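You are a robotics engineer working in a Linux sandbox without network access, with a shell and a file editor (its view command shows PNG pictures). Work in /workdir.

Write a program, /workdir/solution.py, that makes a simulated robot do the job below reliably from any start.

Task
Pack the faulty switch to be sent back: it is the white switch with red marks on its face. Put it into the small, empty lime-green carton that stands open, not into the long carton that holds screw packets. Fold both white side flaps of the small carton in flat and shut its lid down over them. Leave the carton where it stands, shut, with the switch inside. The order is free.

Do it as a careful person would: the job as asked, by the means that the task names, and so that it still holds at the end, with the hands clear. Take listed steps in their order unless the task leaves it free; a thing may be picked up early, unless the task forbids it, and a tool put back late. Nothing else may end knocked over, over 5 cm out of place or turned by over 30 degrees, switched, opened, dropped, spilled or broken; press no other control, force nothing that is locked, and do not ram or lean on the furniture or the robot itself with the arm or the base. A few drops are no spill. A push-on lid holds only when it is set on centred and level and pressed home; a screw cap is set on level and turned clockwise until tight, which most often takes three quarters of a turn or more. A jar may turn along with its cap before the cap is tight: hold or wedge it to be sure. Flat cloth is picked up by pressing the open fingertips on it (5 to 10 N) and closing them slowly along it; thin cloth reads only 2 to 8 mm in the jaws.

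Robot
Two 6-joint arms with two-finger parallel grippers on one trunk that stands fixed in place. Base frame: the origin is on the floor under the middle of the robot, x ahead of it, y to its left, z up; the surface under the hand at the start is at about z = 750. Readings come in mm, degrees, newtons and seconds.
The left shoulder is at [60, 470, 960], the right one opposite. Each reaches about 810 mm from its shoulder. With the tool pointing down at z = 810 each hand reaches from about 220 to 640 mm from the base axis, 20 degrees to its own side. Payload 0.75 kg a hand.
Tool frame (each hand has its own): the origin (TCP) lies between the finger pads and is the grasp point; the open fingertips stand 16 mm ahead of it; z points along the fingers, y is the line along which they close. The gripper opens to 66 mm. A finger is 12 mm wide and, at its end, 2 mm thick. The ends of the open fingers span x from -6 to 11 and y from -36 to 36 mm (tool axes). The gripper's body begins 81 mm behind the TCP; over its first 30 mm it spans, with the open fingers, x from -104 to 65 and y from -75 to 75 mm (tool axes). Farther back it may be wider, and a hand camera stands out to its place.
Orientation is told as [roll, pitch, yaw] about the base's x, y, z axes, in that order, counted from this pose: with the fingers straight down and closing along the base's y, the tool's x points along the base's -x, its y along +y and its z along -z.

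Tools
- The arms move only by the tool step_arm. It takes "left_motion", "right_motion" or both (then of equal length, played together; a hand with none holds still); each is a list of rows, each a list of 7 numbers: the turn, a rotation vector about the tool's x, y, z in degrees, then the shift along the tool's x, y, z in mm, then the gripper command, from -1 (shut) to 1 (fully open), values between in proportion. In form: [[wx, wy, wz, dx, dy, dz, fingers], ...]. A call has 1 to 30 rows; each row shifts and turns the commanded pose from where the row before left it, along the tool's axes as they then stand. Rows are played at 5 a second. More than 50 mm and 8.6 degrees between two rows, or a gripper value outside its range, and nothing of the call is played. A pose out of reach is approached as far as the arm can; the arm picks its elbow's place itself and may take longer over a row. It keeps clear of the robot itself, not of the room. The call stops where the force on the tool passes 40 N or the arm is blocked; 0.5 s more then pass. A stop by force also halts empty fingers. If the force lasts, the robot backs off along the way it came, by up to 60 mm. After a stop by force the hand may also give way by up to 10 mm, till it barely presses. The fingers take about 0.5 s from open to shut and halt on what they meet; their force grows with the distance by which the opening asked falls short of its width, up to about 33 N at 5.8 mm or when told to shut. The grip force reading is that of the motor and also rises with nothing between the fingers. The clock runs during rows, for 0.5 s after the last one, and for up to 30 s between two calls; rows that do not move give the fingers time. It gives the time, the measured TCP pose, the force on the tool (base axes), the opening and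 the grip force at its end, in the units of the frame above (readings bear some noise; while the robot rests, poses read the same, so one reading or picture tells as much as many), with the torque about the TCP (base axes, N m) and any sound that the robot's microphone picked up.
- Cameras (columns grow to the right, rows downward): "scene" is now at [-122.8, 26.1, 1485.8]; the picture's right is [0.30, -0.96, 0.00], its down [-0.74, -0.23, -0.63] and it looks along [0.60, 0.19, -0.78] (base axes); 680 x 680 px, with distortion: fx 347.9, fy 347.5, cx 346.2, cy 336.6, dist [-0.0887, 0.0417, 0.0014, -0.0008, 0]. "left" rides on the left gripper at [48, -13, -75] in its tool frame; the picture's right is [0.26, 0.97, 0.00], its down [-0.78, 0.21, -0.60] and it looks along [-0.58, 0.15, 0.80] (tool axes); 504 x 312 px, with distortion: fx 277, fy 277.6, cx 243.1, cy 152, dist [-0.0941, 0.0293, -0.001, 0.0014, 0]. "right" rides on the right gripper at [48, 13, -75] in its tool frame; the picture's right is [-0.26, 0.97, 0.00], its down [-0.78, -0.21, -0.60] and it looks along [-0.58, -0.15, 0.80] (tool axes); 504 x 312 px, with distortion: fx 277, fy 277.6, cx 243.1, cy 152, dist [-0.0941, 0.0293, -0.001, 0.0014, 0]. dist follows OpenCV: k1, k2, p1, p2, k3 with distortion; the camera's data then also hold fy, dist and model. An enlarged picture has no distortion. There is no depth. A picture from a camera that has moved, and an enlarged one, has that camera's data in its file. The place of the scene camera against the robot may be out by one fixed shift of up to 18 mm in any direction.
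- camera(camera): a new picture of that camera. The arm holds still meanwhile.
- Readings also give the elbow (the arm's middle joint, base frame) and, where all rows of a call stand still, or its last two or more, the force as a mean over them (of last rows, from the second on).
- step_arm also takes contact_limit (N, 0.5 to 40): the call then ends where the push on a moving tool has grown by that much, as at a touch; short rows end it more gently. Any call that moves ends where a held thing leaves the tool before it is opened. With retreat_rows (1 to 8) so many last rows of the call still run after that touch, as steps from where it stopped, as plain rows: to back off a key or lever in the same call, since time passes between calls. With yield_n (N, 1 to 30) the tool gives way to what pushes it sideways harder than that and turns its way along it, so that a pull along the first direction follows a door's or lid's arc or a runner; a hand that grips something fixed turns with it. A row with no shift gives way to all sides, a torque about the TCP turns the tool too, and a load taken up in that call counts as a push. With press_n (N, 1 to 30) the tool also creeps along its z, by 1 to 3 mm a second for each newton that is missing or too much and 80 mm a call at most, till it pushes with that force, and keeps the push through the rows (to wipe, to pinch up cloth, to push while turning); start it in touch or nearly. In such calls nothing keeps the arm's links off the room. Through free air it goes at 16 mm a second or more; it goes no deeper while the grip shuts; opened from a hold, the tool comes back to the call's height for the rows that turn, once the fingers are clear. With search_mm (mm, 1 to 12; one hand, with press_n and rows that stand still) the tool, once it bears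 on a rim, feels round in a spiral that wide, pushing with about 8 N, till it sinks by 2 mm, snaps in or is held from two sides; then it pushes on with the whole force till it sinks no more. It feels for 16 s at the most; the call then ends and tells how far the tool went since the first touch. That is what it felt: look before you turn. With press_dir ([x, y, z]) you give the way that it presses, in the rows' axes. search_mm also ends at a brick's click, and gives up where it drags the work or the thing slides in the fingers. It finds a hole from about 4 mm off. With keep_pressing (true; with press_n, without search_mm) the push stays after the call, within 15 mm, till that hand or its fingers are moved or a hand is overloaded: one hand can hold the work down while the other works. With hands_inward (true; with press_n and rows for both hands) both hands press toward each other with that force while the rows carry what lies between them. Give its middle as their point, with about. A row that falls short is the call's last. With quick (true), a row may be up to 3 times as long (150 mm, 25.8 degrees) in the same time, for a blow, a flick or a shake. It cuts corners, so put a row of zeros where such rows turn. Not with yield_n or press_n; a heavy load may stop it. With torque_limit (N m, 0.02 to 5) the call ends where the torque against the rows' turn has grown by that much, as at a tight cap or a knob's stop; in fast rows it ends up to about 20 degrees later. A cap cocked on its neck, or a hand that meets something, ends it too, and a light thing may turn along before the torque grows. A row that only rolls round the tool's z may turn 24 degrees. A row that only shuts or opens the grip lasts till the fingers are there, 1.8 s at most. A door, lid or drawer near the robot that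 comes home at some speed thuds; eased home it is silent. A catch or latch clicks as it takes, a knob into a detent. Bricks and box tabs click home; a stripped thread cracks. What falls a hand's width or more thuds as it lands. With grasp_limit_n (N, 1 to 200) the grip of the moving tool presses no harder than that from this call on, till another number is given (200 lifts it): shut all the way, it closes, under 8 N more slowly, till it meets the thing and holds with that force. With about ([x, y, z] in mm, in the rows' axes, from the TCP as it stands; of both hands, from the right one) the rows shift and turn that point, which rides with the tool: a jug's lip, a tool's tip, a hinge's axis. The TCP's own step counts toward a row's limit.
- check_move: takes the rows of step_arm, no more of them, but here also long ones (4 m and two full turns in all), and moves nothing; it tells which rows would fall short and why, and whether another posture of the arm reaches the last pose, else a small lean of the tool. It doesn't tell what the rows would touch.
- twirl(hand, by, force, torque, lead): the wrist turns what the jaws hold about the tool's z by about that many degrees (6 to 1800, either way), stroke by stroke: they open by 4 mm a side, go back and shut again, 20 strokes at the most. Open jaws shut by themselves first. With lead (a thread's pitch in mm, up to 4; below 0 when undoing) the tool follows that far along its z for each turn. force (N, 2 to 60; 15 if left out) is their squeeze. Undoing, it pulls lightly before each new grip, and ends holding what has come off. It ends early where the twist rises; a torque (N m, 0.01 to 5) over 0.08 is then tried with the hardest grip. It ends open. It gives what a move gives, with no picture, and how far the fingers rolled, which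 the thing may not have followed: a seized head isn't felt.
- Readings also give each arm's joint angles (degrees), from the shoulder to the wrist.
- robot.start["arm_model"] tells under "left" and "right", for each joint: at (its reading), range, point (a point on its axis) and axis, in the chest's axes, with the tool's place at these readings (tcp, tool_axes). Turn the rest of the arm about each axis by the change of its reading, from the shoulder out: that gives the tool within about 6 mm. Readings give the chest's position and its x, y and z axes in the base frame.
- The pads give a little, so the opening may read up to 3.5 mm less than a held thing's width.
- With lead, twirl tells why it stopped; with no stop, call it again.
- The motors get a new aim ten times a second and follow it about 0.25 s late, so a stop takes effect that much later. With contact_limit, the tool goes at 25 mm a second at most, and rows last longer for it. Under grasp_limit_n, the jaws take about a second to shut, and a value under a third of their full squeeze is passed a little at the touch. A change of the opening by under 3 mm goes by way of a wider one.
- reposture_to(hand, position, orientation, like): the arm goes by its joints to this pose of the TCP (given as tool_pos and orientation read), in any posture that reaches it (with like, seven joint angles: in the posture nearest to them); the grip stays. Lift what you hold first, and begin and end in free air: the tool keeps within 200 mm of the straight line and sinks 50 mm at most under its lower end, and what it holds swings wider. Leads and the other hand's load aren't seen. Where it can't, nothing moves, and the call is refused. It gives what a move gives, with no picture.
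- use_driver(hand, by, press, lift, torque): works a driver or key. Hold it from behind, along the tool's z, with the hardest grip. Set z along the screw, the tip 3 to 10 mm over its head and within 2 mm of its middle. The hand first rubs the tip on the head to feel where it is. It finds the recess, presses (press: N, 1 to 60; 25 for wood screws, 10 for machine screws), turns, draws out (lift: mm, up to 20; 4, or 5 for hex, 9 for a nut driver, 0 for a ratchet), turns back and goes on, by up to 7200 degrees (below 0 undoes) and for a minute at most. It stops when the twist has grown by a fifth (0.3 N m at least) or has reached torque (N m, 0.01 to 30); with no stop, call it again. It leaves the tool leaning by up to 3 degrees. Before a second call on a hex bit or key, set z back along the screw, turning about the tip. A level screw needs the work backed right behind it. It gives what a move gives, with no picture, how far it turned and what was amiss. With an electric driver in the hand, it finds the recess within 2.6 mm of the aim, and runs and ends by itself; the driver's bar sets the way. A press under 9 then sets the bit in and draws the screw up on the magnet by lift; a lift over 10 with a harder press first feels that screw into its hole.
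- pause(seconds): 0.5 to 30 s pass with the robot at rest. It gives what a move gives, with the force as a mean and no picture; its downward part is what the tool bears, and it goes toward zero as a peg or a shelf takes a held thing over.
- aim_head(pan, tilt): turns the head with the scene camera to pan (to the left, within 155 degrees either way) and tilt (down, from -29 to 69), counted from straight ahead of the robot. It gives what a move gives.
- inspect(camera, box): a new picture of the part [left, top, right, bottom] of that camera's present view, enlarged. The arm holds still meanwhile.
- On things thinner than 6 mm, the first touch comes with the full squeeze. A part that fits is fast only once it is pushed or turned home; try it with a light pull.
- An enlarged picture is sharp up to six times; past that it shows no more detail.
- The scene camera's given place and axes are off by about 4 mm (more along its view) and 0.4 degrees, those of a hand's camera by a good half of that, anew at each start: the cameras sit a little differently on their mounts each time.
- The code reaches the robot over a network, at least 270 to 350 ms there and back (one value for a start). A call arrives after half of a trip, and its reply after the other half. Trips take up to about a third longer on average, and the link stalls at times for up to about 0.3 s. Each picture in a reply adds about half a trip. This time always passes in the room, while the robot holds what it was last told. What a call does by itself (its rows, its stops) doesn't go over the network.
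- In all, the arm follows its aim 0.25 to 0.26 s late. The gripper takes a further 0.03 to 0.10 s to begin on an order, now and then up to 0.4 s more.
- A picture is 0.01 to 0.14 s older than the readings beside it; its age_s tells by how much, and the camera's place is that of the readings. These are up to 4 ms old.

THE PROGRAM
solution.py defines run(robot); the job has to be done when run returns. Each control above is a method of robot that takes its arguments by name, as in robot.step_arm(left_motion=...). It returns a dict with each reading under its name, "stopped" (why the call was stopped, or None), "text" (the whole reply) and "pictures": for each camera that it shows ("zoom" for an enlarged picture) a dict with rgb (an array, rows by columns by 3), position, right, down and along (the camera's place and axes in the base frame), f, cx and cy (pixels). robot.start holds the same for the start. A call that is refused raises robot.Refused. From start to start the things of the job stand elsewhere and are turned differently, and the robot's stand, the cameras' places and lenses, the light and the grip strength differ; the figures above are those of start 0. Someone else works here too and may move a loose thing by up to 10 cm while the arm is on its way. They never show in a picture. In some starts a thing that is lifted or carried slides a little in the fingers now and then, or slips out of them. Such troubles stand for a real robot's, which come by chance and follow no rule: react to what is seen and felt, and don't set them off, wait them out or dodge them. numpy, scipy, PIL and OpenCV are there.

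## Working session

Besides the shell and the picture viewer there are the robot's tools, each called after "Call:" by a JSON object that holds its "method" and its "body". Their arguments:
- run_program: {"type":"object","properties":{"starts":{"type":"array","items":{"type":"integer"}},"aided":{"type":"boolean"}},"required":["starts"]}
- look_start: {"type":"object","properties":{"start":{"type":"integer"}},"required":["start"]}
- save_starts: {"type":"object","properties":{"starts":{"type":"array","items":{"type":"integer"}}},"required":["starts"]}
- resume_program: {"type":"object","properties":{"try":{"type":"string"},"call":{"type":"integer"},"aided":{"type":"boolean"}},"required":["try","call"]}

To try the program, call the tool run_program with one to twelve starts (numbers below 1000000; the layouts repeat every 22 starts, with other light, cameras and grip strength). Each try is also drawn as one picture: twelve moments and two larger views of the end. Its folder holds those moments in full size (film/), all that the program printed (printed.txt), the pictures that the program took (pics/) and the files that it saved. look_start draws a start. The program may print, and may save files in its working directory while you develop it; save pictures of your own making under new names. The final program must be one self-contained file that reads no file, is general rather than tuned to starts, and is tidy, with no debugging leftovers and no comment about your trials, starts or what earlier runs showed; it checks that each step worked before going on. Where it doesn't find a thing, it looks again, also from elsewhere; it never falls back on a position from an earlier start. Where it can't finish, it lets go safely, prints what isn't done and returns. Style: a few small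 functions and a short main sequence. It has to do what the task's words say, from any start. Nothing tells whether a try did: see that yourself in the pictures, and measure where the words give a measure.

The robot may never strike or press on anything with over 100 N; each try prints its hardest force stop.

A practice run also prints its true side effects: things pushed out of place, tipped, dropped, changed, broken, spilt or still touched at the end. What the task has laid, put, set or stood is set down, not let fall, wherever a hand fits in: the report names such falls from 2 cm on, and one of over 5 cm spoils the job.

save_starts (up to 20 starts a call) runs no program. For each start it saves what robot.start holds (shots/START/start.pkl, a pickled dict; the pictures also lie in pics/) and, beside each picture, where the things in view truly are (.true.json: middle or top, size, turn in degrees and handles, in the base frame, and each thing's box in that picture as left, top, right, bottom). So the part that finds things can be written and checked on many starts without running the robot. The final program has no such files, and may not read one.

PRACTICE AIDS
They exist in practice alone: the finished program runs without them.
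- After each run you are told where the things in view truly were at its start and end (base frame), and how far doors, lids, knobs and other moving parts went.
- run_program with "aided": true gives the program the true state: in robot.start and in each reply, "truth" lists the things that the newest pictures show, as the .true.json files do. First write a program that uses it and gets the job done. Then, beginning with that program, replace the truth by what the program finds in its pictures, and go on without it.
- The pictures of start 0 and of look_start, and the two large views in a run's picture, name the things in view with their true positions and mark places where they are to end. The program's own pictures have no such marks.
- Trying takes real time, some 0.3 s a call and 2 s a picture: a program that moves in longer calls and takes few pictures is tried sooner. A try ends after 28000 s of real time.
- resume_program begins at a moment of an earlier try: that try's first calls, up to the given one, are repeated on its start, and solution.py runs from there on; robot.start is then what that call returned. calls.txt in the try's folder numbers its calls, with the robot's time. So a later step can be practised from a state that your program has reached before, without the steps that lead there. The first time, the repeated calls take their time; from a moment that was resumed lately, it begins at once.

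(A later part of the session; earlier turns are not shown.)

View /tmp/m1.png

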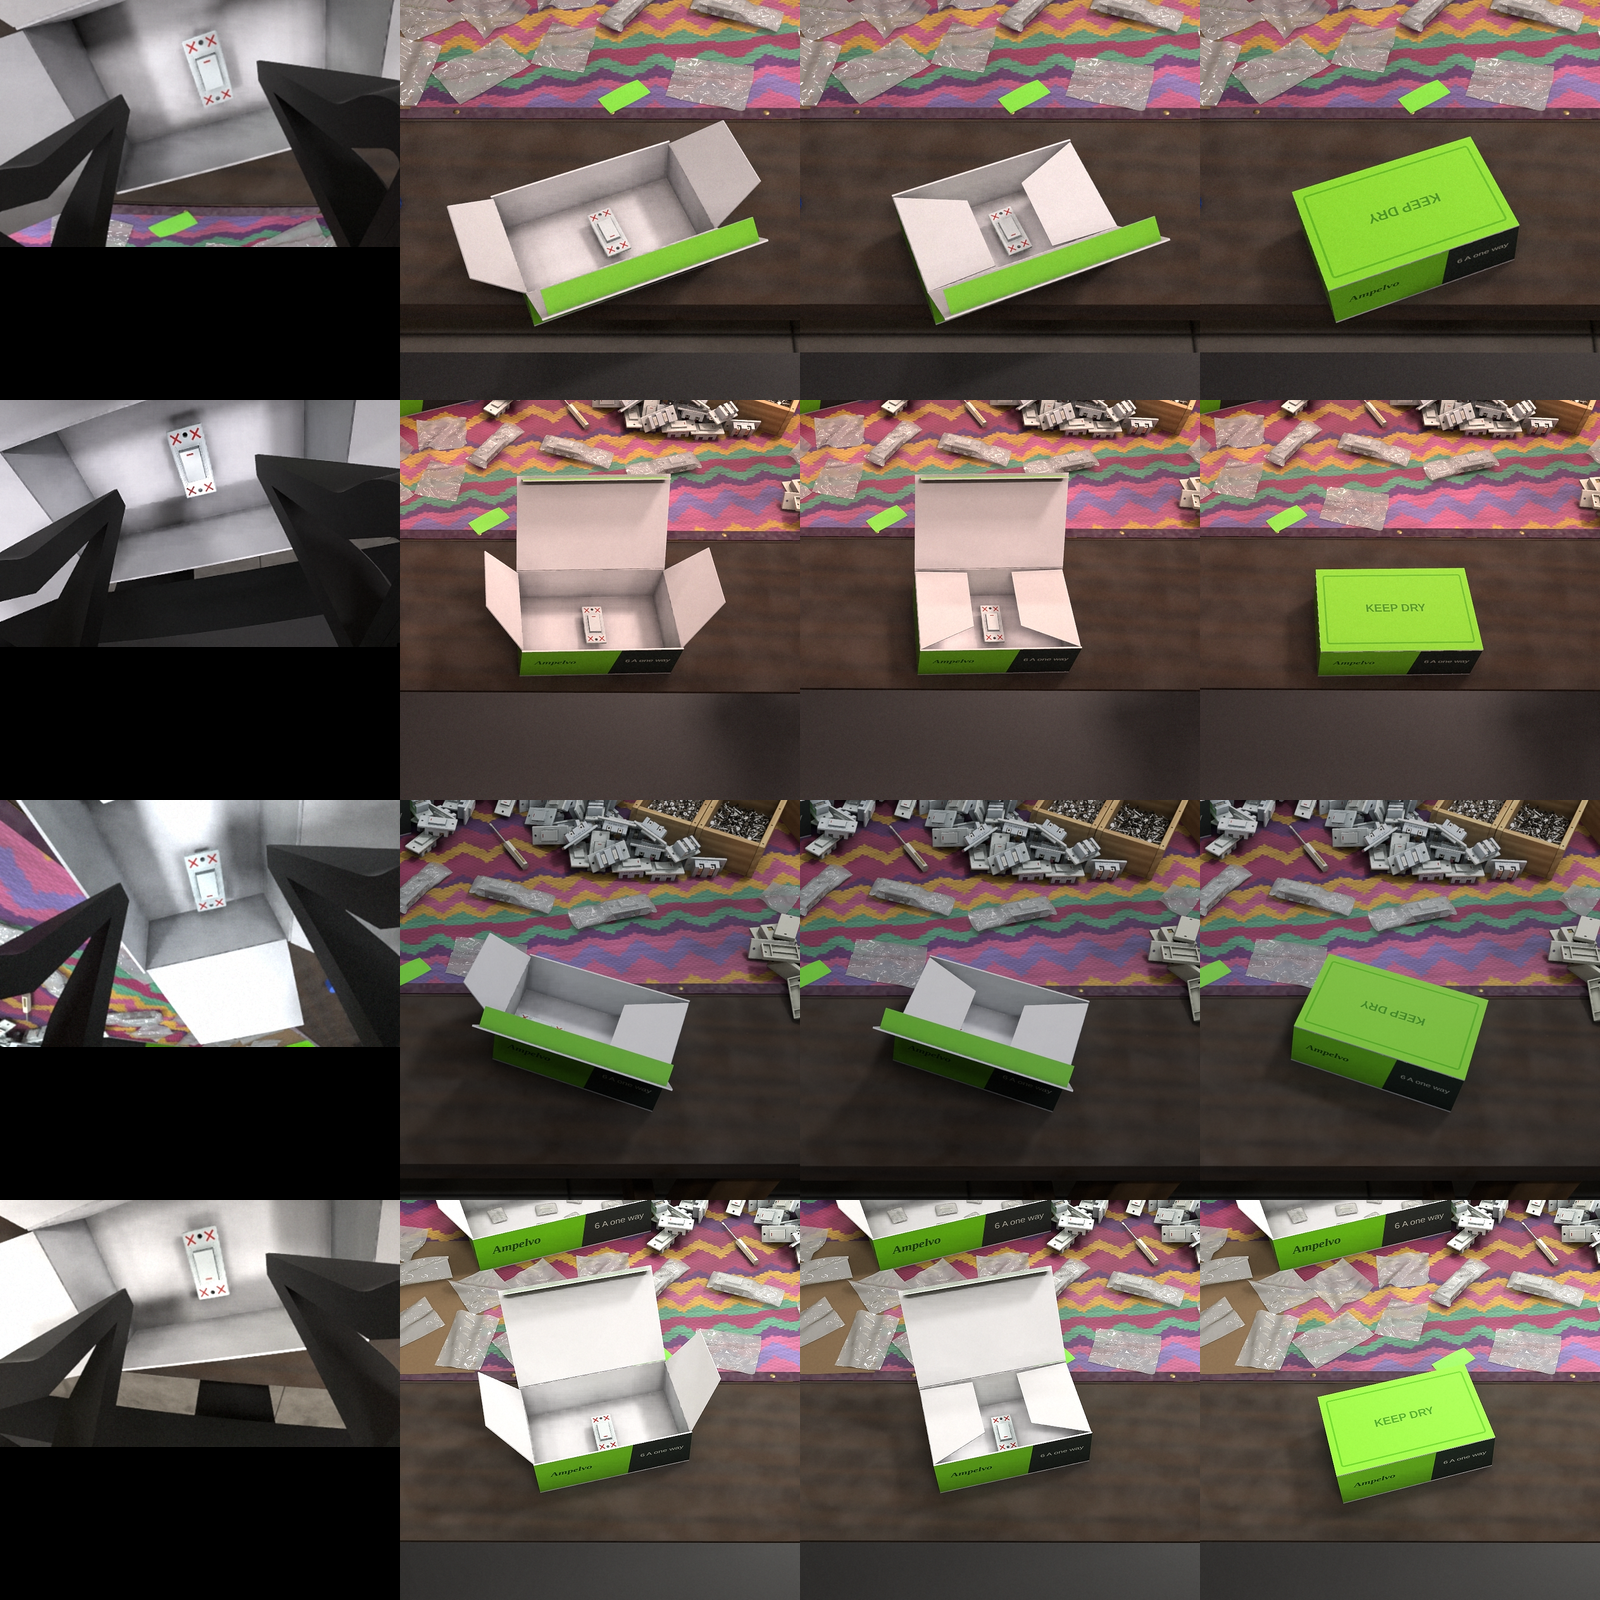

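```bash
cd /workdir && sed -n 420,820p solution.py
```

```text
    def __init__(self, robot):
        self.robot = robot
        self.error = np.zeros(3)
        self.carton = None
        self.wide = self.untouched = None

    def corrected(self, picture):
        view = View(picture)
        view.position -= self.error
        return view

    def look(self, pan):
        self.robot.aim_head(pan=pan, tilt=55)
        self.wide = self.corrected(self.robot.camera(camera="scene")["pictures"]["scene"])
        return self.wide

    def zoom(self, point, half):
        size = np.array(self.wide.hidden.shape[::-1])
        middle = np.clip(self.wide.project(point), half, size - half)
        box = [int(v) for v in (*(middle - half), *(middle + half))]
        return self.corrected(self.robot.inspect(camera="scene", box=box)["pictures"]["zoom"])

    def search_carton(self, shapes, pan, slack):
        """Look for a carton of one of these shapes all over the work area."""
        view, matches = self.look(pan), []
        for shape in shapes:
            guesses = [Carton(np.array([x, y, TABLE]), rotation(yaw * UP), shape.angles)
                       for x, y, yaw in product((280, 420), range(-420, 421, 120), range(0, 360, 10))]
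            matches += match_carton(view, guesses, 36, 3)[:12]
        return best_fit(view, matches, (6, 4, 2), slack)

    def find_carton(self, part=None, looks=CARTON_LOOKS):
        """Find the carton where it last stood, or else anywhere; part is a panel that may have turned."""
        first = self.carton is None
        shapes = [Carton(np.zeros(3), np.eye(3)) if first else self.carton]
        if part is not None:
            shapes += [self.carton.opened(part, angle) for angle in (0, 25, 60, 100, 160)]
        for pan, give in looks:
            slack = (15 if first else 0.3, 0.1, give)
            near = self.carton if pan is None else self.search_carton(shapes, pan, slack)
            if near:
                guesses = [replace(near, angles=shape.angles) for shape in shapes] + [near] * (give == LOOSE)
                seen = locate_carton(self.zoom(near.origin + 80 * UP, 90), guesses, slack)
                if seen:
                    return self.remember(seen)
        raise Trouble("the small carton was not found")

    def remember(self, seen):
        """Keep the carton as standing level on the table; its first sight corrects the camera's height."""
        error = (seen.origin[2] - TABLE) * UP
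        if self.carton is None:
            self.error = error
            self.wide.position -= error
        angles = tuple(0 if seen.is_flat(part) else angle for part, angle in enumerate(seen.angles))
        self.carton = Carton(seen.origin - error, rotation(bearing(seen.axes[:, 0]) * UP), angles)
        return self.carton

    def carton_stays(self):
        """Look again whether the carton stands as it did, as far as the arms let it be seen."""
        before = self.carton
        with suppress(Trouble):
            self.find_carton(looks=CARTON_LOOKS[:2])
        return self.carton.apart(before) < 10

    def before_touching(self, switch):
        """Keep a view of the table as it was at first, less the switch, to know the switch later any way up."""
        if not self.untouched:
            view = self.untouched = self.wide
            radius = 40 * view.lens[0, 0] / view.depth(switch.foot)
            cv2.circle(view.colours, view.project(switch.foot + 8 * UP).astype(int), int(radius), (0, 0), -1)

    def spot_switch(self, view, near, radius, sized=False):
        """The switch near a point in any camera's view: by its marks or, once handled, also as a fallen thing."""
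        switch = find_marked_plate(view, near - radius, near + radius, sized)
        if not switch and self.untouched:
            switch = find_fallen_switch(view, near - radius, near + radius, self.carton, self.untouched)
        return switch

    def find_switch(self):
        """Go over the work area in enlarged pictures, beginning beside the carton."""
        for y in sorted(range(-450, 451, 300), key=lambda y: abs(y + 150 - self.carton.origin[1])):
            point = np.array([385, y, TABLE])
            switch = self.spot_switch(self.zoom(point, 100), point, 215)
            if switch:
                return self.spot_switch(self.zoom(switch.foot, 70), switch.foot, 90) or switch
        return None


# ---------------------------------------------------------------- moving

DOWN = np.diag([-1.0, 1.0, -1.0])
TIP_AHEAD_OF_TCP, TIP_AHEAD_OF_WRIST = 16.0, 216.0
FULL_OPENING = 66.0
WRIST_REACH, LINK_LENGTH, FOREARM_RADIUS = 592.0, 303.0, 38.0
SAFE_Z = TABLE + 220
PLATE_FRONT, PLATE_TOP = 180.0, 840.0
JOINT_LAG = np.array([[-0.3, 0.2], [-1.8, 0.7], [0, 0], [-0.8, 0.4], [-0.2, 0.2], [-0.2, 0.3], [-0.3, 0.3]])


def hand_axes(pose):
    return rotation([pose[4], -pose[3], 0]) @ rotation(pose[5] * UP) @ DOWN


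def moved(pose, shift):
    return pose + np.r_[shift, 0, 0, 0]


def drawn_back(pose, rise):
    """The pose after backing off along the fingers until their tips are that much higher."""
    fingers = hand_axes(pose)[:, 2]
    return moved(pose, fingers * rise / fingers[2])


class Arm:
    """One arm, commanded in the frame of the pictures and with its joints' friction made up for."""

    def __init__(self, robot, side):
        self.robot, self.side = robot, side
        self.model = robot.start["arm_model"][side]
        self.chest = np.array(robot.start["chest position"])
        self.shoulder = self.chest + self.model["point"][1]
        self.reading = robot.start
        self.order = self.read()
        self.opening = self.gap
        self.lag = JOINT_LAG.copy()
        self.grasp, self.misses = None, 0
        self.shift, self.twist, self.sighted = np.zeros(3), np.eye(3), False

    @property
    def gap(self):
        return self.reading[self.side + "_finger_gap"]

    @property
    def upthrust(self):
        return self.reading[self.side + "_ft_force"][2]

    @property
    def joints(self):
        return np.array(self.reading[self.side + "_joint angles"])

    @property
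    def holds(self):
        return self.opening == 0 and 10 < self.gap < 33

    def azimuth(self, point):
        return bearing(point[:3] - self.shoulder)

    def distance(self, point):
        return np.linalg.norm((point[:3] - self.shoulder)[:2])

    def read(self):
        """TCP and tool axes as the motors tell them."""
        turn = Rotation.from_euler("xyz", self.reading[self.side + "_orientation"], degrees=True)
        return np.array(self.reading[self.side + "_tool_pos"], float), turn.as_matrix() @ DOWN

    def twist_at(self, point):
        swing = rotation(self.azimuth(point) * UP)
        return swing @ self.twist @ swing.T

    def as_read(self, pose):
        """What the motors tell when the hand truly has this pose."""
        axes = self.twist_at(pose).T @ hand_axes(pose)
        return pose[:3] - self.shift - TIP_AHEAD_OF_TCP * axes[:, 2], axes

    def pose(self):
        tcp, axes = self.read()
        tip = tcp + TIP_AHEAD_OF_TCP * axes[:, 2] + self.shift
        axes = self.twist_at(tip) @ axes
        lean = np.degrees(np.arccos(min(-axes[2, 2], 1))) * heading(bearing(axes[:, 2]))
        yaw = bearing(-rotation([-lean[1], lean[0], 0]) @ axes[:, 0])
        return np.r_[tip, lean[:2], self.yaw_near(tip, yaw)]

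    def yaw_near(self, point, yaw):
        return self.azimuth(point) + wrap(yaw - self.azimuth(point))

    def wrist(self, pose):
        tcp, axes = self.as_read(pose)
        return tcp - (TIP_AHEAD_OF_WRIST - TIP_AHEAD_OF_TCP) * axes[:, 2]

    def reaches(self, pose):
        return 190 < np.linalg.norm(self.wrist(pose) - self.shoulder) < WRIST_REACH

    def forearm(self, pose):
        """Points along the forearm, whose elbow stands up, for a pose in reach."""
        span = self.wrist(pose) - self.shoulder
        upward = UP - span * span[2] / (span @ span)
        elbow = span / 2 + upward * np.sqrt((LINK_LENGTH ** 2 - span @ span / 4) / (upward @ upward))
        return self.shoulder + self.shift + np.linspace(span, elbow, 8)

    def plate(self):
        """Points along the front of the plate that the arms stand on."""
        x = PLATE_FRONT + self.shift[0]
        return np.array(list(product((x - 40, x), range(-620, 621, 20), [PLATE_TOP])))

    def over_plate(self, pose):
        """The pose, drawn back if it would put the fingertips down beside that plate."""
        beside = pose[0] < PLATE_FRONT + self.shift[0] + 30
        return drawn_back(pose, beside * max(0, PLATE_TOP + 7 - pose[2]))

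    def stretched(self, pose, offset=(0, 0, 0)):
        """The pose shifted along the tool's axes, leaning as much more out or in as the arm needs."""
        def leant(lean):
            turned = pose + np.r_[0, 0, 0, lean * heading(self.azimuth(pose))[:2], 0]
            return moved(turned, hand_axes(turned) @ offset)

        return next(filter(self.reaches, map(leant, sorted(range(-30, 60), key=abs))), leant(0))

    def hovering(self, pose, back):
        """The pose drawn back, and a little aside so that the hand camera sees where the tips will be."""
        return self.stretched(pose, (0.25 * (back - 15), 0, -back))

    def jacobian(self, joints):
        """Shift and turn of the tool for a degree of each joint."""
        turn, origin, lines = np.eye(3), self.chest, []
        for axis, point, change in zip(self.model["axis"], self.model["point"], joints - self.model["at"]):
            lines.append((turn @ axis, turn @ point + origin))
            turn = turn @ rotation(np.multiply(axis, change))
            origin = lines[-1][1] - turn @ point
        tcp = turn @ self.model["tcp"] + origin
        return np.array([np.r_[np.radians(np.cross(axis, tcp - point)), axis] for axis, point in lines]).T

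    def joint_change(self, joints, start, end):
        return np.linalg.pinv(self.jacobian(joints)) @ np.r_[end[0] - start[0], turn_between(start[1], end[1])]

    def send(self, rows):
        try:
            self.reading = self.robot.step_arm(**{self.side + "_motion": rows})
        except self.robot.Refused as refusal:
            raise Trouble(f"a move of the {self.side} arm was refused: {refusal}") from refusal
        if self.reading["stopped"]:
            self.order = self.read()
            raise Trouble(f"the {self.side} arm was {self.reading['stopped']}")

    def led(self, joints, aim, lead):
        """The aim with each joint that much farther on."""
        extra = self.jacobian(joints) @ lead
        return aim[0] + extra[:3], rotation(extra[3:]) @ aim[1]

    def play(self, poses, touching=False):
        """Go through these poses, each joint led by what it lags in the way that it goes."""
        joints, last = self.joints, self.read()
        lead, rows = self.joint_change(joints, last, self.order), []
        for pose in poses:
            aim = self.as_read(self.stretched(pose))
            change = np.clip(self.joint_change(joints, last, aim), -15, 15)
            joints, last = joints + change, aim
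            lead = np.clip(lead + 6 * change, *self.lag.T)
            rows += self.rows_to(*self.led(joints, aim, lead))
        for first in range(0, len(rows), 30):
            self.send(rows[first:first + 30])
        held_back = self.miss(poses[-1]) > (40 if touching else 20)
        if held_back or "out of reach" in self.reading["text"]:
            self.order = self.led(self.joints, self.read(), lead)
        elif not touching:
            behind = self.joint_change(self.joints, self.read(), self.order)
            self.lag += 0.6 * (self.lag == lead[:, None]) * (behind - lead)[:, None]
            self.lag = np.sort(np.clip(self.lag, JOINT_LAG - 1, JOINT_LAG + 1))
        if held_back:
            raise Trouble(f"the {self.side} arm was held back")

    def rows_to(self, tcp, axes):
        start, facing = self.order
        turn = facing.T @ turn_between(facing, axes)
        count = int(max(np.linalg.norm(tcp - start) / 48, np.linalg.norm(turn) / 8.4)) + 1
        self.order = tcp, axes
        fingers = np.clip(2 * self.opening / FULL_OPENING - 1, -1, 1)
        return [np.r_[turn / count, (facing @ rotation(turn * i / count)).T @ (tcp - start) / count, fingers].tolist()
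                for i in range(count)]

    def miss(self, pose):
        return np.linalg.norm(self.pose()[:3] - pose[:3])

    def move(self, *waypoints, step=30.0, rows=24, within=None, touching=False):
        """Go through the waypoints, a call every so many rows, and settle within that many mm."""
        path = [self.pose()]
        for pose in waypoints:
            change = pose - path[-1]
            count = int(max(np.linalg.norm(change[:3]) / step, np.linalg.norm(change[3:]) / 7)) + 1
            path += list(np.linspace(path[-1], pose, count + 1)[1:])
        for first in range(1, len(path), rows):
            self.play(path[first:first + rows], touching)
        for _ in range(3):
            if within and self.miss(path[-1]) > within:
                self.play([path[-1]] * 2)

    def press(self, pose, ease=2.0):
        """Step down to the pose and beyond till the hand bears on something, then ease off; tells if it did."""
        firm = max(self.upthrust, 8) + 12
        for height in np.arange(7.5, -18, -2.5):
            before = self.pose()[2]
            self.play([moved(pose, height * UP)], touching=True)
            stalled = height < -4 and self.pose()[2] > max(pose[2] + height + 4.5, before - 1)
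            if stalled or self.upthrust > firm:
                self.play([moved(self.pose(), ease * UP)], touching=True)
                return True
        return False

    def rise(self):
        """Back off along the fingers to a height from which the hand clears everything."""
        pose = self.pose()
        if pose[2] < SAFE_Z - 20:
            self.move(drawn_back(pose, SAFE_Z - pose[2]), step=20)

    def travel(self, pose, within=None):
        """Go to a pose over everything, coming down along the fingers."""
        self.rise()
        self.move(drawn_back(pose, max(SAFE_Z - pose[2], 0)), pose, within=within)

    def park(self):
        pose = np.r_[self.shoulder[:2] + [290, 0], SAFE_Z + 90, 0, 0, 0]
        if self.miss(pose) > 25:
            self.travel(pose)

    def grip(self, opening):
        self.opening = opening
        self.send(self.rows_to(*self.order) * 4)

    def look(self):
        """The hand camera's view, with what the fingers cover marked as hidden."""
        view = View(self.robot.camera(camera=self.side)["pictures"][self.side])
        pose = self.pose()
        twist = self.twist_at(pose)
        view.position = pose[:3] + twist @ (view.position + self.shift - pose[:3])
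        view.axes = twist @ view.axes
        outline = [(x, self.gap / 2 + y, z) for xs, ys, z in (((-5, 11), (-2, 4), 2), ((-29, 29), (0, 28), -62))
                   for x, y in product(xs, ys)]
        for side in (-1, 1):
            pixels = view.project(pose[:3] + np.multiply(outline, [1, side, 1]) @ hand_axes(pose).T)
            cv2.fillConvexPoly(view.hidden, cv2.convexHull(pixels.astype(np.int32)), 1)
        return view

    def sight(self, carton):
        """Learn from the hand camera's views of the carton how far off the motors' readings are."""
        self.opening, self.shift, self.twist = FULL_OPENING, np.zeros(3), np.eye(3)
        guesses = [replace(carton, origin=carton.origin + shift) for shift in product((-12, 12), repeat=3)]
        errors = []
        for aside in (-10, 0, 10):
            out = np.clip(self.distance(carton.origin) - 150, 200, 510) * heading(self.azimuth(carton.origin) + aside)
            tip = np.r_[self.shoulder[:2] + out[:2], TABLE + 260]
            self.travel(np.r_[tip, 0, 0, bearing(carton.origin - tip)])
            seen = locate_carton(self.look(), [carton] + guesses, (15, 2, TIGHT))
            if seen:
                tip = self.pose()[:3]
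                turn = turn_between(seen.axes, carton.axes) @ rotation(self.azimuth(tip) * UP)
                errors.append([carton.world(seen.local(tip)) - tip, turn])
        if not errors:
            raise Trouble(f"the {self.side} hand's camera does not see the carton")
        self.shift, turn = np.median(errors, axis=0)
        self.twist = rotation(turn)


# ---------------------------------------------------------------- choosing poses

GRASP_OPENING, RELEASE_OPENING = 46.0, 38.0
OFFSETS = (-12, 0, 12)
RELAY_COST, AWKWARD_COST, CLEAR_OF_EDGE_X = 50.0, 100.0, 305.0
FLANK, TAPER = 11.0, 0.18


@dataclass(frozen=True)
class Route:
    """The poses in which an arm takes the switch and lets it go."""
    cost: float = np.inf
    arm: Arm = None
    grasp: np.ndarray = None
    release: np.ndarray = None


@cache
def swept_boxes(opening):
    """Corners of boxes round the way that hand and switch come down, in tool axes from the tips."""
    half = opening / 2
    parts = [(-11, 11, half + 11, 0), (-20, 17, half + 19, -26), (-28, 28, half + 27, -46),
             (-25, 25, 76, -91), (20, 66, 26, -86), (-113, -20, 24, -114), (-37, 37, 33, -114)]
    parts += [(rear + 20, front + 20, width, end - 55) for rear, front, width, end in parts]
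    parts += [(-36, 36, 14, 5)] if opening else []
    boxes = np.array([[(rear, -width, -500), (front, width, end)] for rear, front, width, end in parts])
    return boxes[:, 0], boxes[:, 1]


def clearance(arm, pose, opening, surface):
    """How near hand and forearm come to these points on their way down to this pose."""
    points = ((surface - pose[:3]) @ hand_axes(pose))[:, None]
    hand = np.linalg.norm(points - np.clip(points, *swept_boxes(opening)), axis=2).min()
    forearm = np.linalg.norm(surface[:, None] - arm.forearm(pose), axis=2).min() - FOREARM_RADIUS
    return min(hand, forearm)


def workable(arm, options, opening, carton):
    """Those (cost, pose) options that are in reach and keep off carton and plate, the close ones at a price."""
    surface, kept = np.vstack([carton.surface(), arm.plate()]), []
    for cost, pose in options:
        roll = abs(pose[5] - arm.azimuth(pose))
        if roll < 155 and arm.reaches(pose) and (room := clearance(arm, pose, opening, surface)) > 3:
            kept.append((cost + 0.04 * roll + 2 * max(0, 26 - room) + 60 * (room < 8), pose))
    return kept


def grasps(arm, switch, carton, skews=(-8, 0, 8)):
    """Ways to put the fingers either side of the switch: leaning along or across it, off its middle or askew."""
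    options = []
```

```bash
cd /workdir && sed -n 820,1176p solution.py
```

```text
    options = []
    for flip, skew, along, across, offset in product((0, 180), skews, range(-35, 36, 5), range(-12, 13, 4), OFFSETS):
        yaw = arm.yaw_near(switch.foot, switch.yaw + flip + skew)
        lean = along * heading(yaw) + across * heading(yaw + 90)
        pose = np.r_[switch.foot + offset * heading(yaw) + (SWITCH_HEIGHT - 3) * UP, lean[:2], yaw]
        cost = 0.6 * abs(along) + 2 * abs(across) + abs(offset) + 4 * abs(skew) + 30 * arm.misses
        options.append((cost, drawn_back(pose, 7 - SWITCH_HEIGHT)))
    return workable(arm, options, GRASP_OPENING, carton)


def releases(arm, places, carton, opening=RELEASE_OPENING, sizes=(10, 20, 30)):
    """Ways to bring the fingertips down on these (cost, foot, yaw) places, upright or with leans of these sizes."""
    options = []
    for cost, foot, yaw in places:
        leans = [size * heading(arm.azimuth(foot) + way) for size in sizes for way in range(0, 360, 45)]
        options += [(cost + 0.2 * np.linalg.norm(lean), np.r_[foot + 3 * UP, lean[:2], arm.yaw_near(foot, yaw + flip)])
                    for lean in leans + [np.zeros(3)] for flip in (0, 180)]
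    return workable(arm, options, opening, carton)


def lean_in_hand(pose):
    return pose[3:5] @ heading(pose[5])[:2], pose[3:5] @ heading(pose[5] + 90)[:2]


def cheapest(arm, taking, leaving):
    """The best pair of grasp and release; the switch should come down nearly level."""
    best = Route()
    if leaving:
        along, across = np.array([lean_in_hand(pose) for _, pose in leaving]).T
        costs = np.array([cost for cost, _ in leaving]) + np.where(abs(across) < 21, 0.6 * abs(across), np.inf)
        for cost, grasp in taking:
            pitch = abs(along - lean_in_hand(grasp)[0])
            totals = cost + costs + np.where(pitch < 25, 0.8 * pitch, np.inf)
            i = totals.argmin()
            if totals[i] < best.cost:
                best = Route(totals[i], arm, grasp, moved(leaving[i][1], (0.4 * pitch[i] + 0.2 * abs(across[i])) * UP))
    return best


def places_in(carton):
    return [(0.05 * abs(x), carton.world([x, y, 2]), bearing(carton.axes[:, 0]) + yaw)
            for x, y, yaw in product(range(-50, 51, 25), (-20, 0, 15), range(0, 180, 18))]


def room_at(foot, carton):
    return 0 if carton.contains(foot) else np.linalg.norm((carton.surface() - foot)[:, :2], axis=1).min()


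def is_bare(foot, half, view):
    patch = view.mapped(view.rgb, level_grid(foot - half, foot + half, TABLE)).reshape(-1, 3)
    return np.ptp(patch, axis=0).max() < 60


def bare_spots(arms, view, carton):
    """Bare spots of the table that both arms reach, back from its near edge."""
    spots = []
    nearest_x = min(carton.panels()[0, :, 0].min() + 45, CLEAR_OF_EDGE_X)
    for x, y in product(np.arange(nearest_x, 460, 25), range(-225, 226, 25)):
        foot = np.array([x, y, TABLE])
        far = max(arm.distance(foot) for arm in arms)
        if far < 700 and is_bare(foot, 45, view) and (room := room_at(foot, carton)) > 55:
            spots.append((max(0, far - 560) + max(0, 130 - room), foot))
    return [foot for _, foot in sorted(spots, key=lambda spot: spot[0])[:8]]


def choose_route(arms, switch, carton, view):
    """The best way into the carton: with one hand, or else by a spot where the other takes over."""
    taking = {arm: grasps(arm, switch, carton) for arm in arms}
    leaving = {arm: releases(arm, places_in(carton), carton) for arm in arms}
    routes = [cheapest(arm, taking[arm], leaving[arm]) for arm in arms]
    for first, second in (arms, arms[::-1]):
        if min(route.cost for route in routes) > RELAY_COST and taking[first] and leaving[second]:
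            places = []
            for foot, yaw in product(bare_spots(arms, view, carton), range(0, 180, 15)):
                onward = cheapest(second, grasps(second, Switch(foot, yaw), carton, skews=[0]), leaving[second])
                places += [(RELAY_COST + onward.cost, foot, yaw)] if onward.arm else []
            routes.append(cheapest(first, taking[first], releases(first, places, carton)))
    return min(routes, key=lambda route: route.cost)


def choose_push(arms, switch, carton, view):
    """The arm, its pose behind the switch and the stroke with which shut fingers best push it into the open."""
    def cramp(foot):
        return max(0, 130 - room_at(foot, carton)) + max(0, CLEAR_OF_EDGE_X - foot[0])

    ways = []
    for arm, angle, length in product(arms, range(0, 360, 15), (80, 120)):
        way, behind = heading(switch.yaw + angle), abs(heading(angle)) @ [29, 13.5, 0] + 12
        end = switch.foot + length * way
        if cramp(end) < cramp(switch.foot) - 10 and end[0] > min(switch.foot[0], CLEAR_OF_EDGE_X):
            places = [(0, switch.foot - behind * way + 3 * UP, yaw) for yaw in range(0, 180, 30)]
            options = releases(arm, places, carton, 0, (15, 25, 35))
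            for step in [length / 3 * way] * 3:
                options = workable(arm, [(cost, moved(pose, step)) for cost, pose in options], 0, carton)
            left_over = cramp(end) + 100 * (not is_bare(end, 28, view))
            ways += [(cost + left_over, arm, moved(pose, -length * way), length * way) for cost, pose in options]
    if not ways:
        raise Trouble("no hand can get at the switch where it lies")
    return min(ways, key=lambda way: way[0])[1:]


def fold_path(arm, carton, part, slant):
    """Poses of the shut fingers, slanting that much along the hinge, that sweep a panel flat.

    They slide so that friction keeps the light carton in place: their flank up the panel's edge
    while it leans out, then their tips down its face.
    """
    hinge = HINGES[part]
    outward = carton.axes @ hinge.side
    yaw = arm.yaw_near(carton.origin, bearing(outward))
    flat_side_leads = abs(yaw - arm.azimuth(carton.origin)) < 125
    yaw = yaw if flat_side_leads else arm.yaw_near(carton.origin, yaw + 180)
    lean = (slant * np.cross(UP, outward) - (12 if flat_side_leads else 20) * outward)[:2]
    middle, start = np.array([0, 0 if part == LID else 5, 0]), max(carton.angles[part], 112)

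    def depth_at(angle):
        return 16 + hinge.length * np.interp(angle, (60, 96, (96 + start) / 2, start), (0.12, 0, 0.07, 0.2))

    def flank_on_edge(angle, depth, gap=0):
        point = hinge.point(angle, hinge.length) + (FLANK + TAPER * depth + gap) * hinge.side
        return arm.over_plate(arm.stretched(np.r_[carton.world(middle + point), lean, yaw], (0, 0, depth)))

    def tips_on_face(angle):
        point = hinge.point(angle, hinge.length - depth_at(angle), angle / 9)
        return arm.stretched(np.r_[carton.world(middle + point), lean * angle / 90, yaw])

    return ([flank_on_edge(start, depth_at(start) + 0.1 * hinge.length, 16)]
            + [flank_on_edge(angle, depth_at(angle)) for angle in np.linspace(start, 96, 5)]
            + [tips_on_face(angle) for angle in range(80, -1, -10)])


def choose_fold(arms, carton, part):
    """The arm and path with which the fingers lean best under the panel, and least otherwise."""
    outward, ways = carton.axes @ HINGES[part].side, []
    for arm, slant in product(arms, range(-20, 21, 10) if part == LID else [0]):
        path = fold_path(arm, carton, part, slant)
        if all(map(arm.reaches, path)):
            cost = max(path[1][3:5] @ outward[:2], -12) + 0.2 * abs(slant) + np.linalg.norm(path[-1][3:5])
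            ways.append((cost + 0.02 * arm.distance(carton.origin), arm, path))
    if not ways:
        raise Trouble(f"{HINGES[part].name} is out of reach")
    return min(ways, key=lambda way: way[0])[1:]


# ---------------------------------------------------------------- the job

def survey(head, arm, point):
    """Look down at a point of the table from high up with the hand camera."""
    arm.opening = FULL_OPENING
    outward = heading(arm.azimuth(point))
    tip = np.r_[point[:2], SAFE_Z] - max(70, arm.distance(point) - 560) * outward
    arm.travel(np.r_[tip, 0, 0, bearing(outward)])
    return head.spot_switch(arm.look(), point, 220)


def take_turn(arms, arm):
    """Get the other arm out of this one's way."""
    for other in arms:
        if other is not arm:
            other.park()
    return arm


def nearest(arms, *points):
    return take_turn(arms, min(arms, key=lambda arm: max(arm.distance(point) for point in points)))


def find_switch(head, arms):
    """Look with the scene camera; with the hand cameras too after a miss, and where the carton hides the table."""
    switch, middle = head.find_switch(), head.carton.origin
    if switch and not any(arm.misses for arm in arms):
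        return switch
    for point in [middle + 190 * heading(angle) for angle in (-45, 0, -90, 45, 90)] + [middle]:
        switch = switch or survey(head, nearest(arms, point), point)
    if not switch:
        raise Trouble("the switch with the red marks was not found")
    return survey(head, nearest(arms, switch.foot), switch.foot) or switch


def line_up(head, arm, switch, grasp):
    """Hover closer and closer over the switch; gives the grasp as the hand camera corrects it.

    Where the close view has failed twice, the look from higher up just before has to do.
    """
    arm.travel(arm.hovering(grasp, 85), within=4)
    for look in range(4):
        seen = head.spot_switch(arm.look(), switch.foot, 90, sized=True)
        if not seen and arm.misses > 2:
            break
        change = seen and np.r_[seen.foot - switch.foot, 0, 0, wrap(seen.yaw - switch.yaw, 180)]
        if not seen or np.linalg.norm(change) > 30:
            raise Trouble("the switch is no longer where it was")
        switch, grasp = seen, grasp + change
        if look and np.linalg.norm(change) < 4:
            break
        arm.move(arm.hovering(grasp, 45), step=20, within=3)
    return grasp


def pick_up(head, arm, switch, grasp):
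    """Grip the switch as low as the table allows."""
    arm.misses += 1
    arm.opening = GRASP_OPENING
    arm.grasp = line_up(head, arm, switch, grasp)
    arm.move(drawn_back(arm.grasp, 15), step=10, within=3)
    head.before_touching(switch)
    arm.press(arm.grasp, ease=0)
    with suppress(Trouble):
        arm.grip(0)
    if not arm.holds:
        arm.grip(GRASP_OPENING)
        raise Trouble("the fingers missed the switch")
    arm.misses = 0


def set_down(arm, pose):
    """Lower the held switch until it stands and let go."""
    arm.travel(drawn_back(pose, 90), within=3)
    if not arm.holds:
        raise Trouble("the switch has slipped out of the fingers")
    arm.move(drawn_back(pose, 15), step=12, within=5)
    if not arm.press(pose):
        raise Trouble("the switch met nothing to stand on")
    arm.grip(RELEASE_OPENING)
    arm.move(drawn_back(pose, 15), arm.hovering(pose, 95), step=12)
    arm.grip(FULL_OPENING)


def carry(head, arm, release):
    """Take the held switch to its place, minding that the carton stays, and see where it then lies."""
    for _ in range(3):
        try:
            arm.travel(drawn_back(release, SAFE_Z - release[2]))
            if head.carton_stays():
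                set_down(arm, release)
                return head.spot_switch(arm.look(), release, 110)
        except Trouble:
            if not arm.holds:
                raise
        release = cheapest(arm, [(0, arm.grasp)], releases(arm, places_in(head.carton), head.carton)).release
        if release is None:
            break
    raise Trouble("the switch could not be carried to the carton")


def push(head, arms, switch):
    """Push a hemmed-in switch into the open, with the shut fingertips just above the table."""
    arm, pose, stroke = choose_push(arms, switch, head.carton, head.wide)
    take_turn(arms, arm)
    arm.opening = 0
    arm.travel(drawn_back(pose, 25), within=3)
    head.before_touching(switch)
    if not arm.press(pose, ease=3):
        raise Trouble("the fingertips did not find the table")
    arm.move(moved(arm.pose(), stroke), step=8, touching=True)
    arm.park()


def advance(head, arms, switch):
    """Carry the switch one stage on, or first make room for that; gives the switch if it is known where it lies."""
    route = choose_route(arms, switch, head.carton, head.wide)
    flap = int(head.carton.local(switch.foot)[0] > 0)
    if route.cost > AWKWARD_COST and not head.carton.is_flat(flap):
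        if choose_route(arms, switch, head.carton.opened(flap, 0), head.wide).cost < route.cost - 40:
            fold(head, arms, flap)
            return switch
    if not route.arm:
        push(head, arms, switch)
        return None
    pick_up(head, take_turn(arms, route.arm), switch, route.grasp)
    switch = carry(head, route.arm, route.release)
    route.arm.park()
    return switch


def calibrate(head, arm):
    """Bring the arm's readings into line with the scene camera, by the carton that both see."""
    arm.sight(head.carton)
    arm.park()
    arm.sighted = head.carton_stays()
    if not arm.sighted:
        raise Trouble("the carton has been moved")


def pack_switch(head, arms):
    if any(arm.holds for arm in arms):
        raise Trouble("the switch could not be put back on the table")
    head.find_carton()
    for arm in arms:
        if not arm.sighted:
            calibrate(head, arm)
    switch = None
    for _ in range(4):
        switch = switch or find_switch(head, arms)
        if head.carton.contains(switch.foot):
            return
        switch = advance(head, arms, switch)
        head.find_carton()
    raise Trouble("the switch is still not in the carton")


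def fold(head, arms, part):
    """Sweep a flap or the lid flat with the fingertips, and see that it stays so."""
    carton, hinge = head.find_carton(part), HINGES[part]
    if carton.is_flat(part):
        return
    arm, (*path, flat) = choose_fold(arms, carton, part)
    take_turn(arms, arm)
    arm.opening = 0
    arm.travel(drawn_back(path[0], 65), within=3)
    if not head.carton_stays():
        raise Trouble("the carton has been moved")
    arm.move(path[0], step=12)
    arm.move(*path[1:], step=8, rows=5)
    arm.move(moved(flat, 10 * UP), step=6, touching=True)
    if not arm.press(flat):
        raise Trouble(f"the fingers missed {hinge.name}")
    head.carton = carton.opened(part, 0)
    arm.park()
    if not head.find_carton(part).is_flat(part):
        raise Trouble(f"{hinge.name} does not lie flat")


def clear_hands(arms):
    """Put the switch back if a hand still holds it, and park both hands."""
    for arm, _ in product(arms, range(2)):
        with suppress(Trouble):
            if arm.holds:
                set_down(arm, arm.grasp)
            arm.park()


def persist(step, tries, head, arms, *details):
    """Do a step, beginning it afresh when it goes wrong; tells whether it got done."""
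    for _ in range(tries):
        try:
            step(head, arms, *details)
            return True
        except Trouble as trouble:
            print(f"Setback: {trouble}")
        finally:
            clear_hands(arms)
    return False


def run(robot):
    arms = [Arm(robot, side) for side in ("right", "left")]
    clear_hands(arms)
    head = Head(robot)
    if not persist(pack_switch, 6, head, arms):
        print("Not done: the switch is not in the carton, and the carton is not shut.")
        return
    for part, hinge in enumerate(HINGES):
        if not persist(fold, 3, head, arms, part):
            print(f"Not done: {hinge.name} is not folded flat, and the carton is not shut.")
            return
    print("Done: the switch is in the carton, with the flaps folded in and the lid shut.")
```

```bash
cd /workdir && cat build.sh final.sh lg.sh; cat src/z_debug.py; ls runs/044_start713714; grep -n "fold\|FOLD" runs/044_start713714/log.txt | head -20
```

```text
#!/bin/bash
cd /workdir; cat src/[a-e]_*.py src/z_debug.py $@ > solution.py; python3 -m py_compile solution.py
#!/bin/bash
# the tidy single file, without notes
cd /workdir; cat src/[a-e]_*.py | grep -v '^ *note(' | cat -s > /tmp/f.py
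python3 - <<'PY'
import re
s=''.join(open(f'/workdir/src/{n}.py').read().strip('\n')+'\n\n\n' for n in ('a_base','b_see','c_arm','d_plan','e_job'))
s=re.sub(r'(?m)^ *note\(.*\n','',s).rstrip('\n')+'\n'
assert 'note(' not in s
open('/workdir/solution.py','w').write(s)
PY
python3 -m py_compile solution.py; wc -l solution.py; awk 'length>120{print FILENAME": "FNR": "length}' solution.py
#!/bin/bash
# short view of logs
for d in "$@"; do echo "== $d"; grep -v "^play\|^grip" $d/log.txt | sed 's/\[[-0-9. inf]*\]$//' | cut -c1-170; grep "stopped" $d/log.txt | cut -c1-260; grep "^play" $d/log.txt | tail -1 | cut -c1-200; done


np.set_printoptions(precision=1, suppress=True, linewidth=250)
_LOG = open("log.txt", "w")
_N = [0]


def _truth(r):
    if "truth" not in r:
        return ""
    g = {x["name"]: x for x in r["truth"]}
    c, s = g.get("small lime carton", {}), g.get("red-crossed returned switch", {})
    return (f'T {c.get("centre")} {c.get("yaw")} {c.get("tilt")} '
            f'{[g.get("small lime carton " + n, {}).get("now") for n in ("left flap", "right flap", "lid")]}'
            f' sw {s.get("centre")} {s.get("yaw")} {s.get("tilt")}').replace(".0", "").replace(",", "")


def note(kind, *a):
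    import inspect
    if kind in ("play", "grip"):
        arm, pose = a
        r = arm.reading
        names = [f.function for f in inspect.stack()[2:7] if f.function not in ("move", "run", "_run", "<module>", "main")]
        out = [arm.side[0], r["time"], "<".join(names[:2]), arm.pose().round().astype(int), "err", (arm.pose() - pose)[:3] if pose is not None else "",
               "Fz", r[arm.side + "_ft_force"][2], "gap", arm.gap, r["stopped"] or "", r.get("heard", ""), _truth(r)]
    elif kind == "fit":
        view, support, seen, all_ = a
        out = [support, np.round(all_), None]
        if seen is not None:
            im = np.ascontiguousarray(view.rgb.astype(np.uint8))
            im[view.hidden > 0, 2] = 90
            for q in view.project(seen.panels()):
                cv2.polylines(im, [np.round(q).astype(np.int32)], True, (255, 0, 0), 1)
            _N[0] += 1
            cv2.imwrite(f"fit{_N[0]:02d}.png", im[..., ::-1])
            out = [_N[0], support, seen.origin, round(bearing(seen.axes[:, 0]), 1), np.array(seen.angles), np.round(all_)]
    elif kind == "spot":
        out = [a[0].foot, round(a[0].yaw, 1)] if a[0] else [None]
    else:
        out = a
    print(kind, *out, file=_LOG, flush=True)
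calls.txt
film
film.png
fit01.png
fit02.png
fit03.png
fit04.png
fit05.png
fit06.png
fit07.png
fit08.png
fit09.png
fit10.png
fit11.png
fit12.png
fit13.png
fit14.png
fit15.png
fit16.png
fit17.png
fit18.png
fit19.png
fit20.png
fit21.png
fit22.png
fit23.png
log.txt
pics
printed.txt
solution.py
66:play r 137.9 travel<fold [168 -74 912  20   4  13] err [-0.5  0.9  0.2] Fz 5.5 gap 0.0   T [370 -39 782] 12 0 [130.1 130.1 130.3] sw [370 -43 760] 103 0
70:play r 146.6 fold<persist [193 -70 847  20   4  12] err [ 1.  -0.5  0. ] Fz 5.5 gap 0.0   T [370 -39 782] 12 0 [130.1 130.1 130.3] sw [370 -43 760] 103 0
71:play r 148.5 fold<persist [221 -63 849  20   4  12] err [1.2 0.2 0. ] Fz -9.1 gap 0.0   T [370 -39 782] 13 0 [124.4 130.1 130.3] sw [370 -43 760] 103 0
72:play r 150.3 fold<persist [243 -58 866  20   4  12] err [0.6 0.3 0.1] Fz -0.5 gap 0.0   T [370 -39 782] 13 0 [103.5 130.1 130.3] sw [370 -43 760] 103 0
73:play r 152.2 fold<persist [268 -53 864  16   4  12] err [1.2 0.2 1. ] Fz 0.1 gap 0.0   T [370 -39 782] 13 0 [78.2 130.1 130.3] sw [370 -43 760] 103 0
74:play r 154.1 fold<persist [287 -49 853  11   3  12] err [-0.2 -0.4  0.9] Fz 1.7 gap 0.0   T [370 -39 782] 13 0 [52.3 130.1 130.4] sw [370 -43 760] 103 0
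75:play r 156.0 fold<persist [302 -45 836   5   1  12] err [0.6 0.1 0.7] Fz 1.1 gap 0.0   T [370 -39 782] 13 0 [23.5 130.1 130.4] sw [370 -43 760] 103 0
76:play r 157.5 fold<persist [306 -44 822   2   0  12] err [-0.   0.8 -0.5] Fz 0.8 gap 0.0   T [370 -39 782] 13 0 [5.3 130.1 130.4] sw [370 -43 760] 103 0
77:play r 158.5 fold<persist [307 -44 823   0   0  13] err [ 0.3 -0.1 -0. ] Fz 1.0 gap 0.0   T [370 -39 782] 13 0 [5.1 130.2 130.4] sw [370 -43 760] 103 0
78:play r 159.7 press<fold [307 -44 821   0   0  13] err [ 0.4 -0.1  0.2] Fz 1.7 gap 0.0   T [370 -39 782] 13 0 [3.9 130.2 130.4] sw [370 -43 760] 103 0
79:play r 160.7 press<fold [307 -44 818   0   0  13] err [-0.4  0.6 -0.4] Fz 5.4 gap 0.0  thud T [370 -39 782] 13 0 [0 130.2 130.4] sw [370 -43 760] 103 0
80:play r 161.8 press<fold [307 -44 818   0   0  12] err [-0.2  0.6  1.9] Fz 3.1 gap 0.0   T [371 -39 782] 13 0 [-0 130.2 130.5] sw [371 -43 760] 103 0
81:play r 162.8 press<fold [308 -43 818   0   0  12] err [1.  1.3 4.2] Fz 5.9 gap 0.0   T [371 -38 782] 12 0 [-0 130.2 130.5] sw [372 -42 760] 103 0
82:play r 163.8 press<fold [309 -42 818   0   1  12] err [1.7 2.2 6.6] Fz 15.0 gap 0.0   T [372 -37 782] 12 0 [-0 130.2 130.5] sw [372 -41 760] 103 0
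83:play r 164.9 press<fold [309 -42 817   0   1  12] err [1.9 2.5 9. ] Fz 20.0 gap 0.0   T [372 -37 782] 12 0 [-0 130.2 130.5] sw [372 -41 760] 103 0
84:play r 166.0 press<fold [309 -42 818   0   1  12] err [ 0.1  0.1 -1.6] Fz 1.6 gap 0.0   T [373 -37 782] 12 0 [-0 130.2 130.5] sw [373 -41 760] 103 0
89:play l 184.6 travel<fold [527  21 896  12 -26  13] err [-0.8 -0.9 -3.5] Fz -1.8 gap 0.0   T [372 -38 782] 12 0 [-0 130.2 130.6] sw [372 -42 760] 103 0
90:play l 185.8 travel<fold [526  23 891  12 -26  12] err [-1.8  0.3 -8.3] Fz -0.3 gap 0.0   T [372 -38 782] 12 0 [-0 130.2 130.6] sw [372 -42 760] 103 0
91:play l 187.1 travel<fold [527  23 889  12 -26  13] err [ -0.7   1.  -10.4] Fz -1.8 gap 0.0   T [372 -38 782] 12 0 [-0 130.2 130.6] sw [372 -42 760] 103 0
92:play l 188.3 travel<fold [528  21 899  12 -26  12] err [ 0.  -1.2 -0.7] Fz -7.3 gap 0.0   T [372 -38 782] 12 0 [-0 130.2 130.6] sw [372 -42 760] 103 0
```

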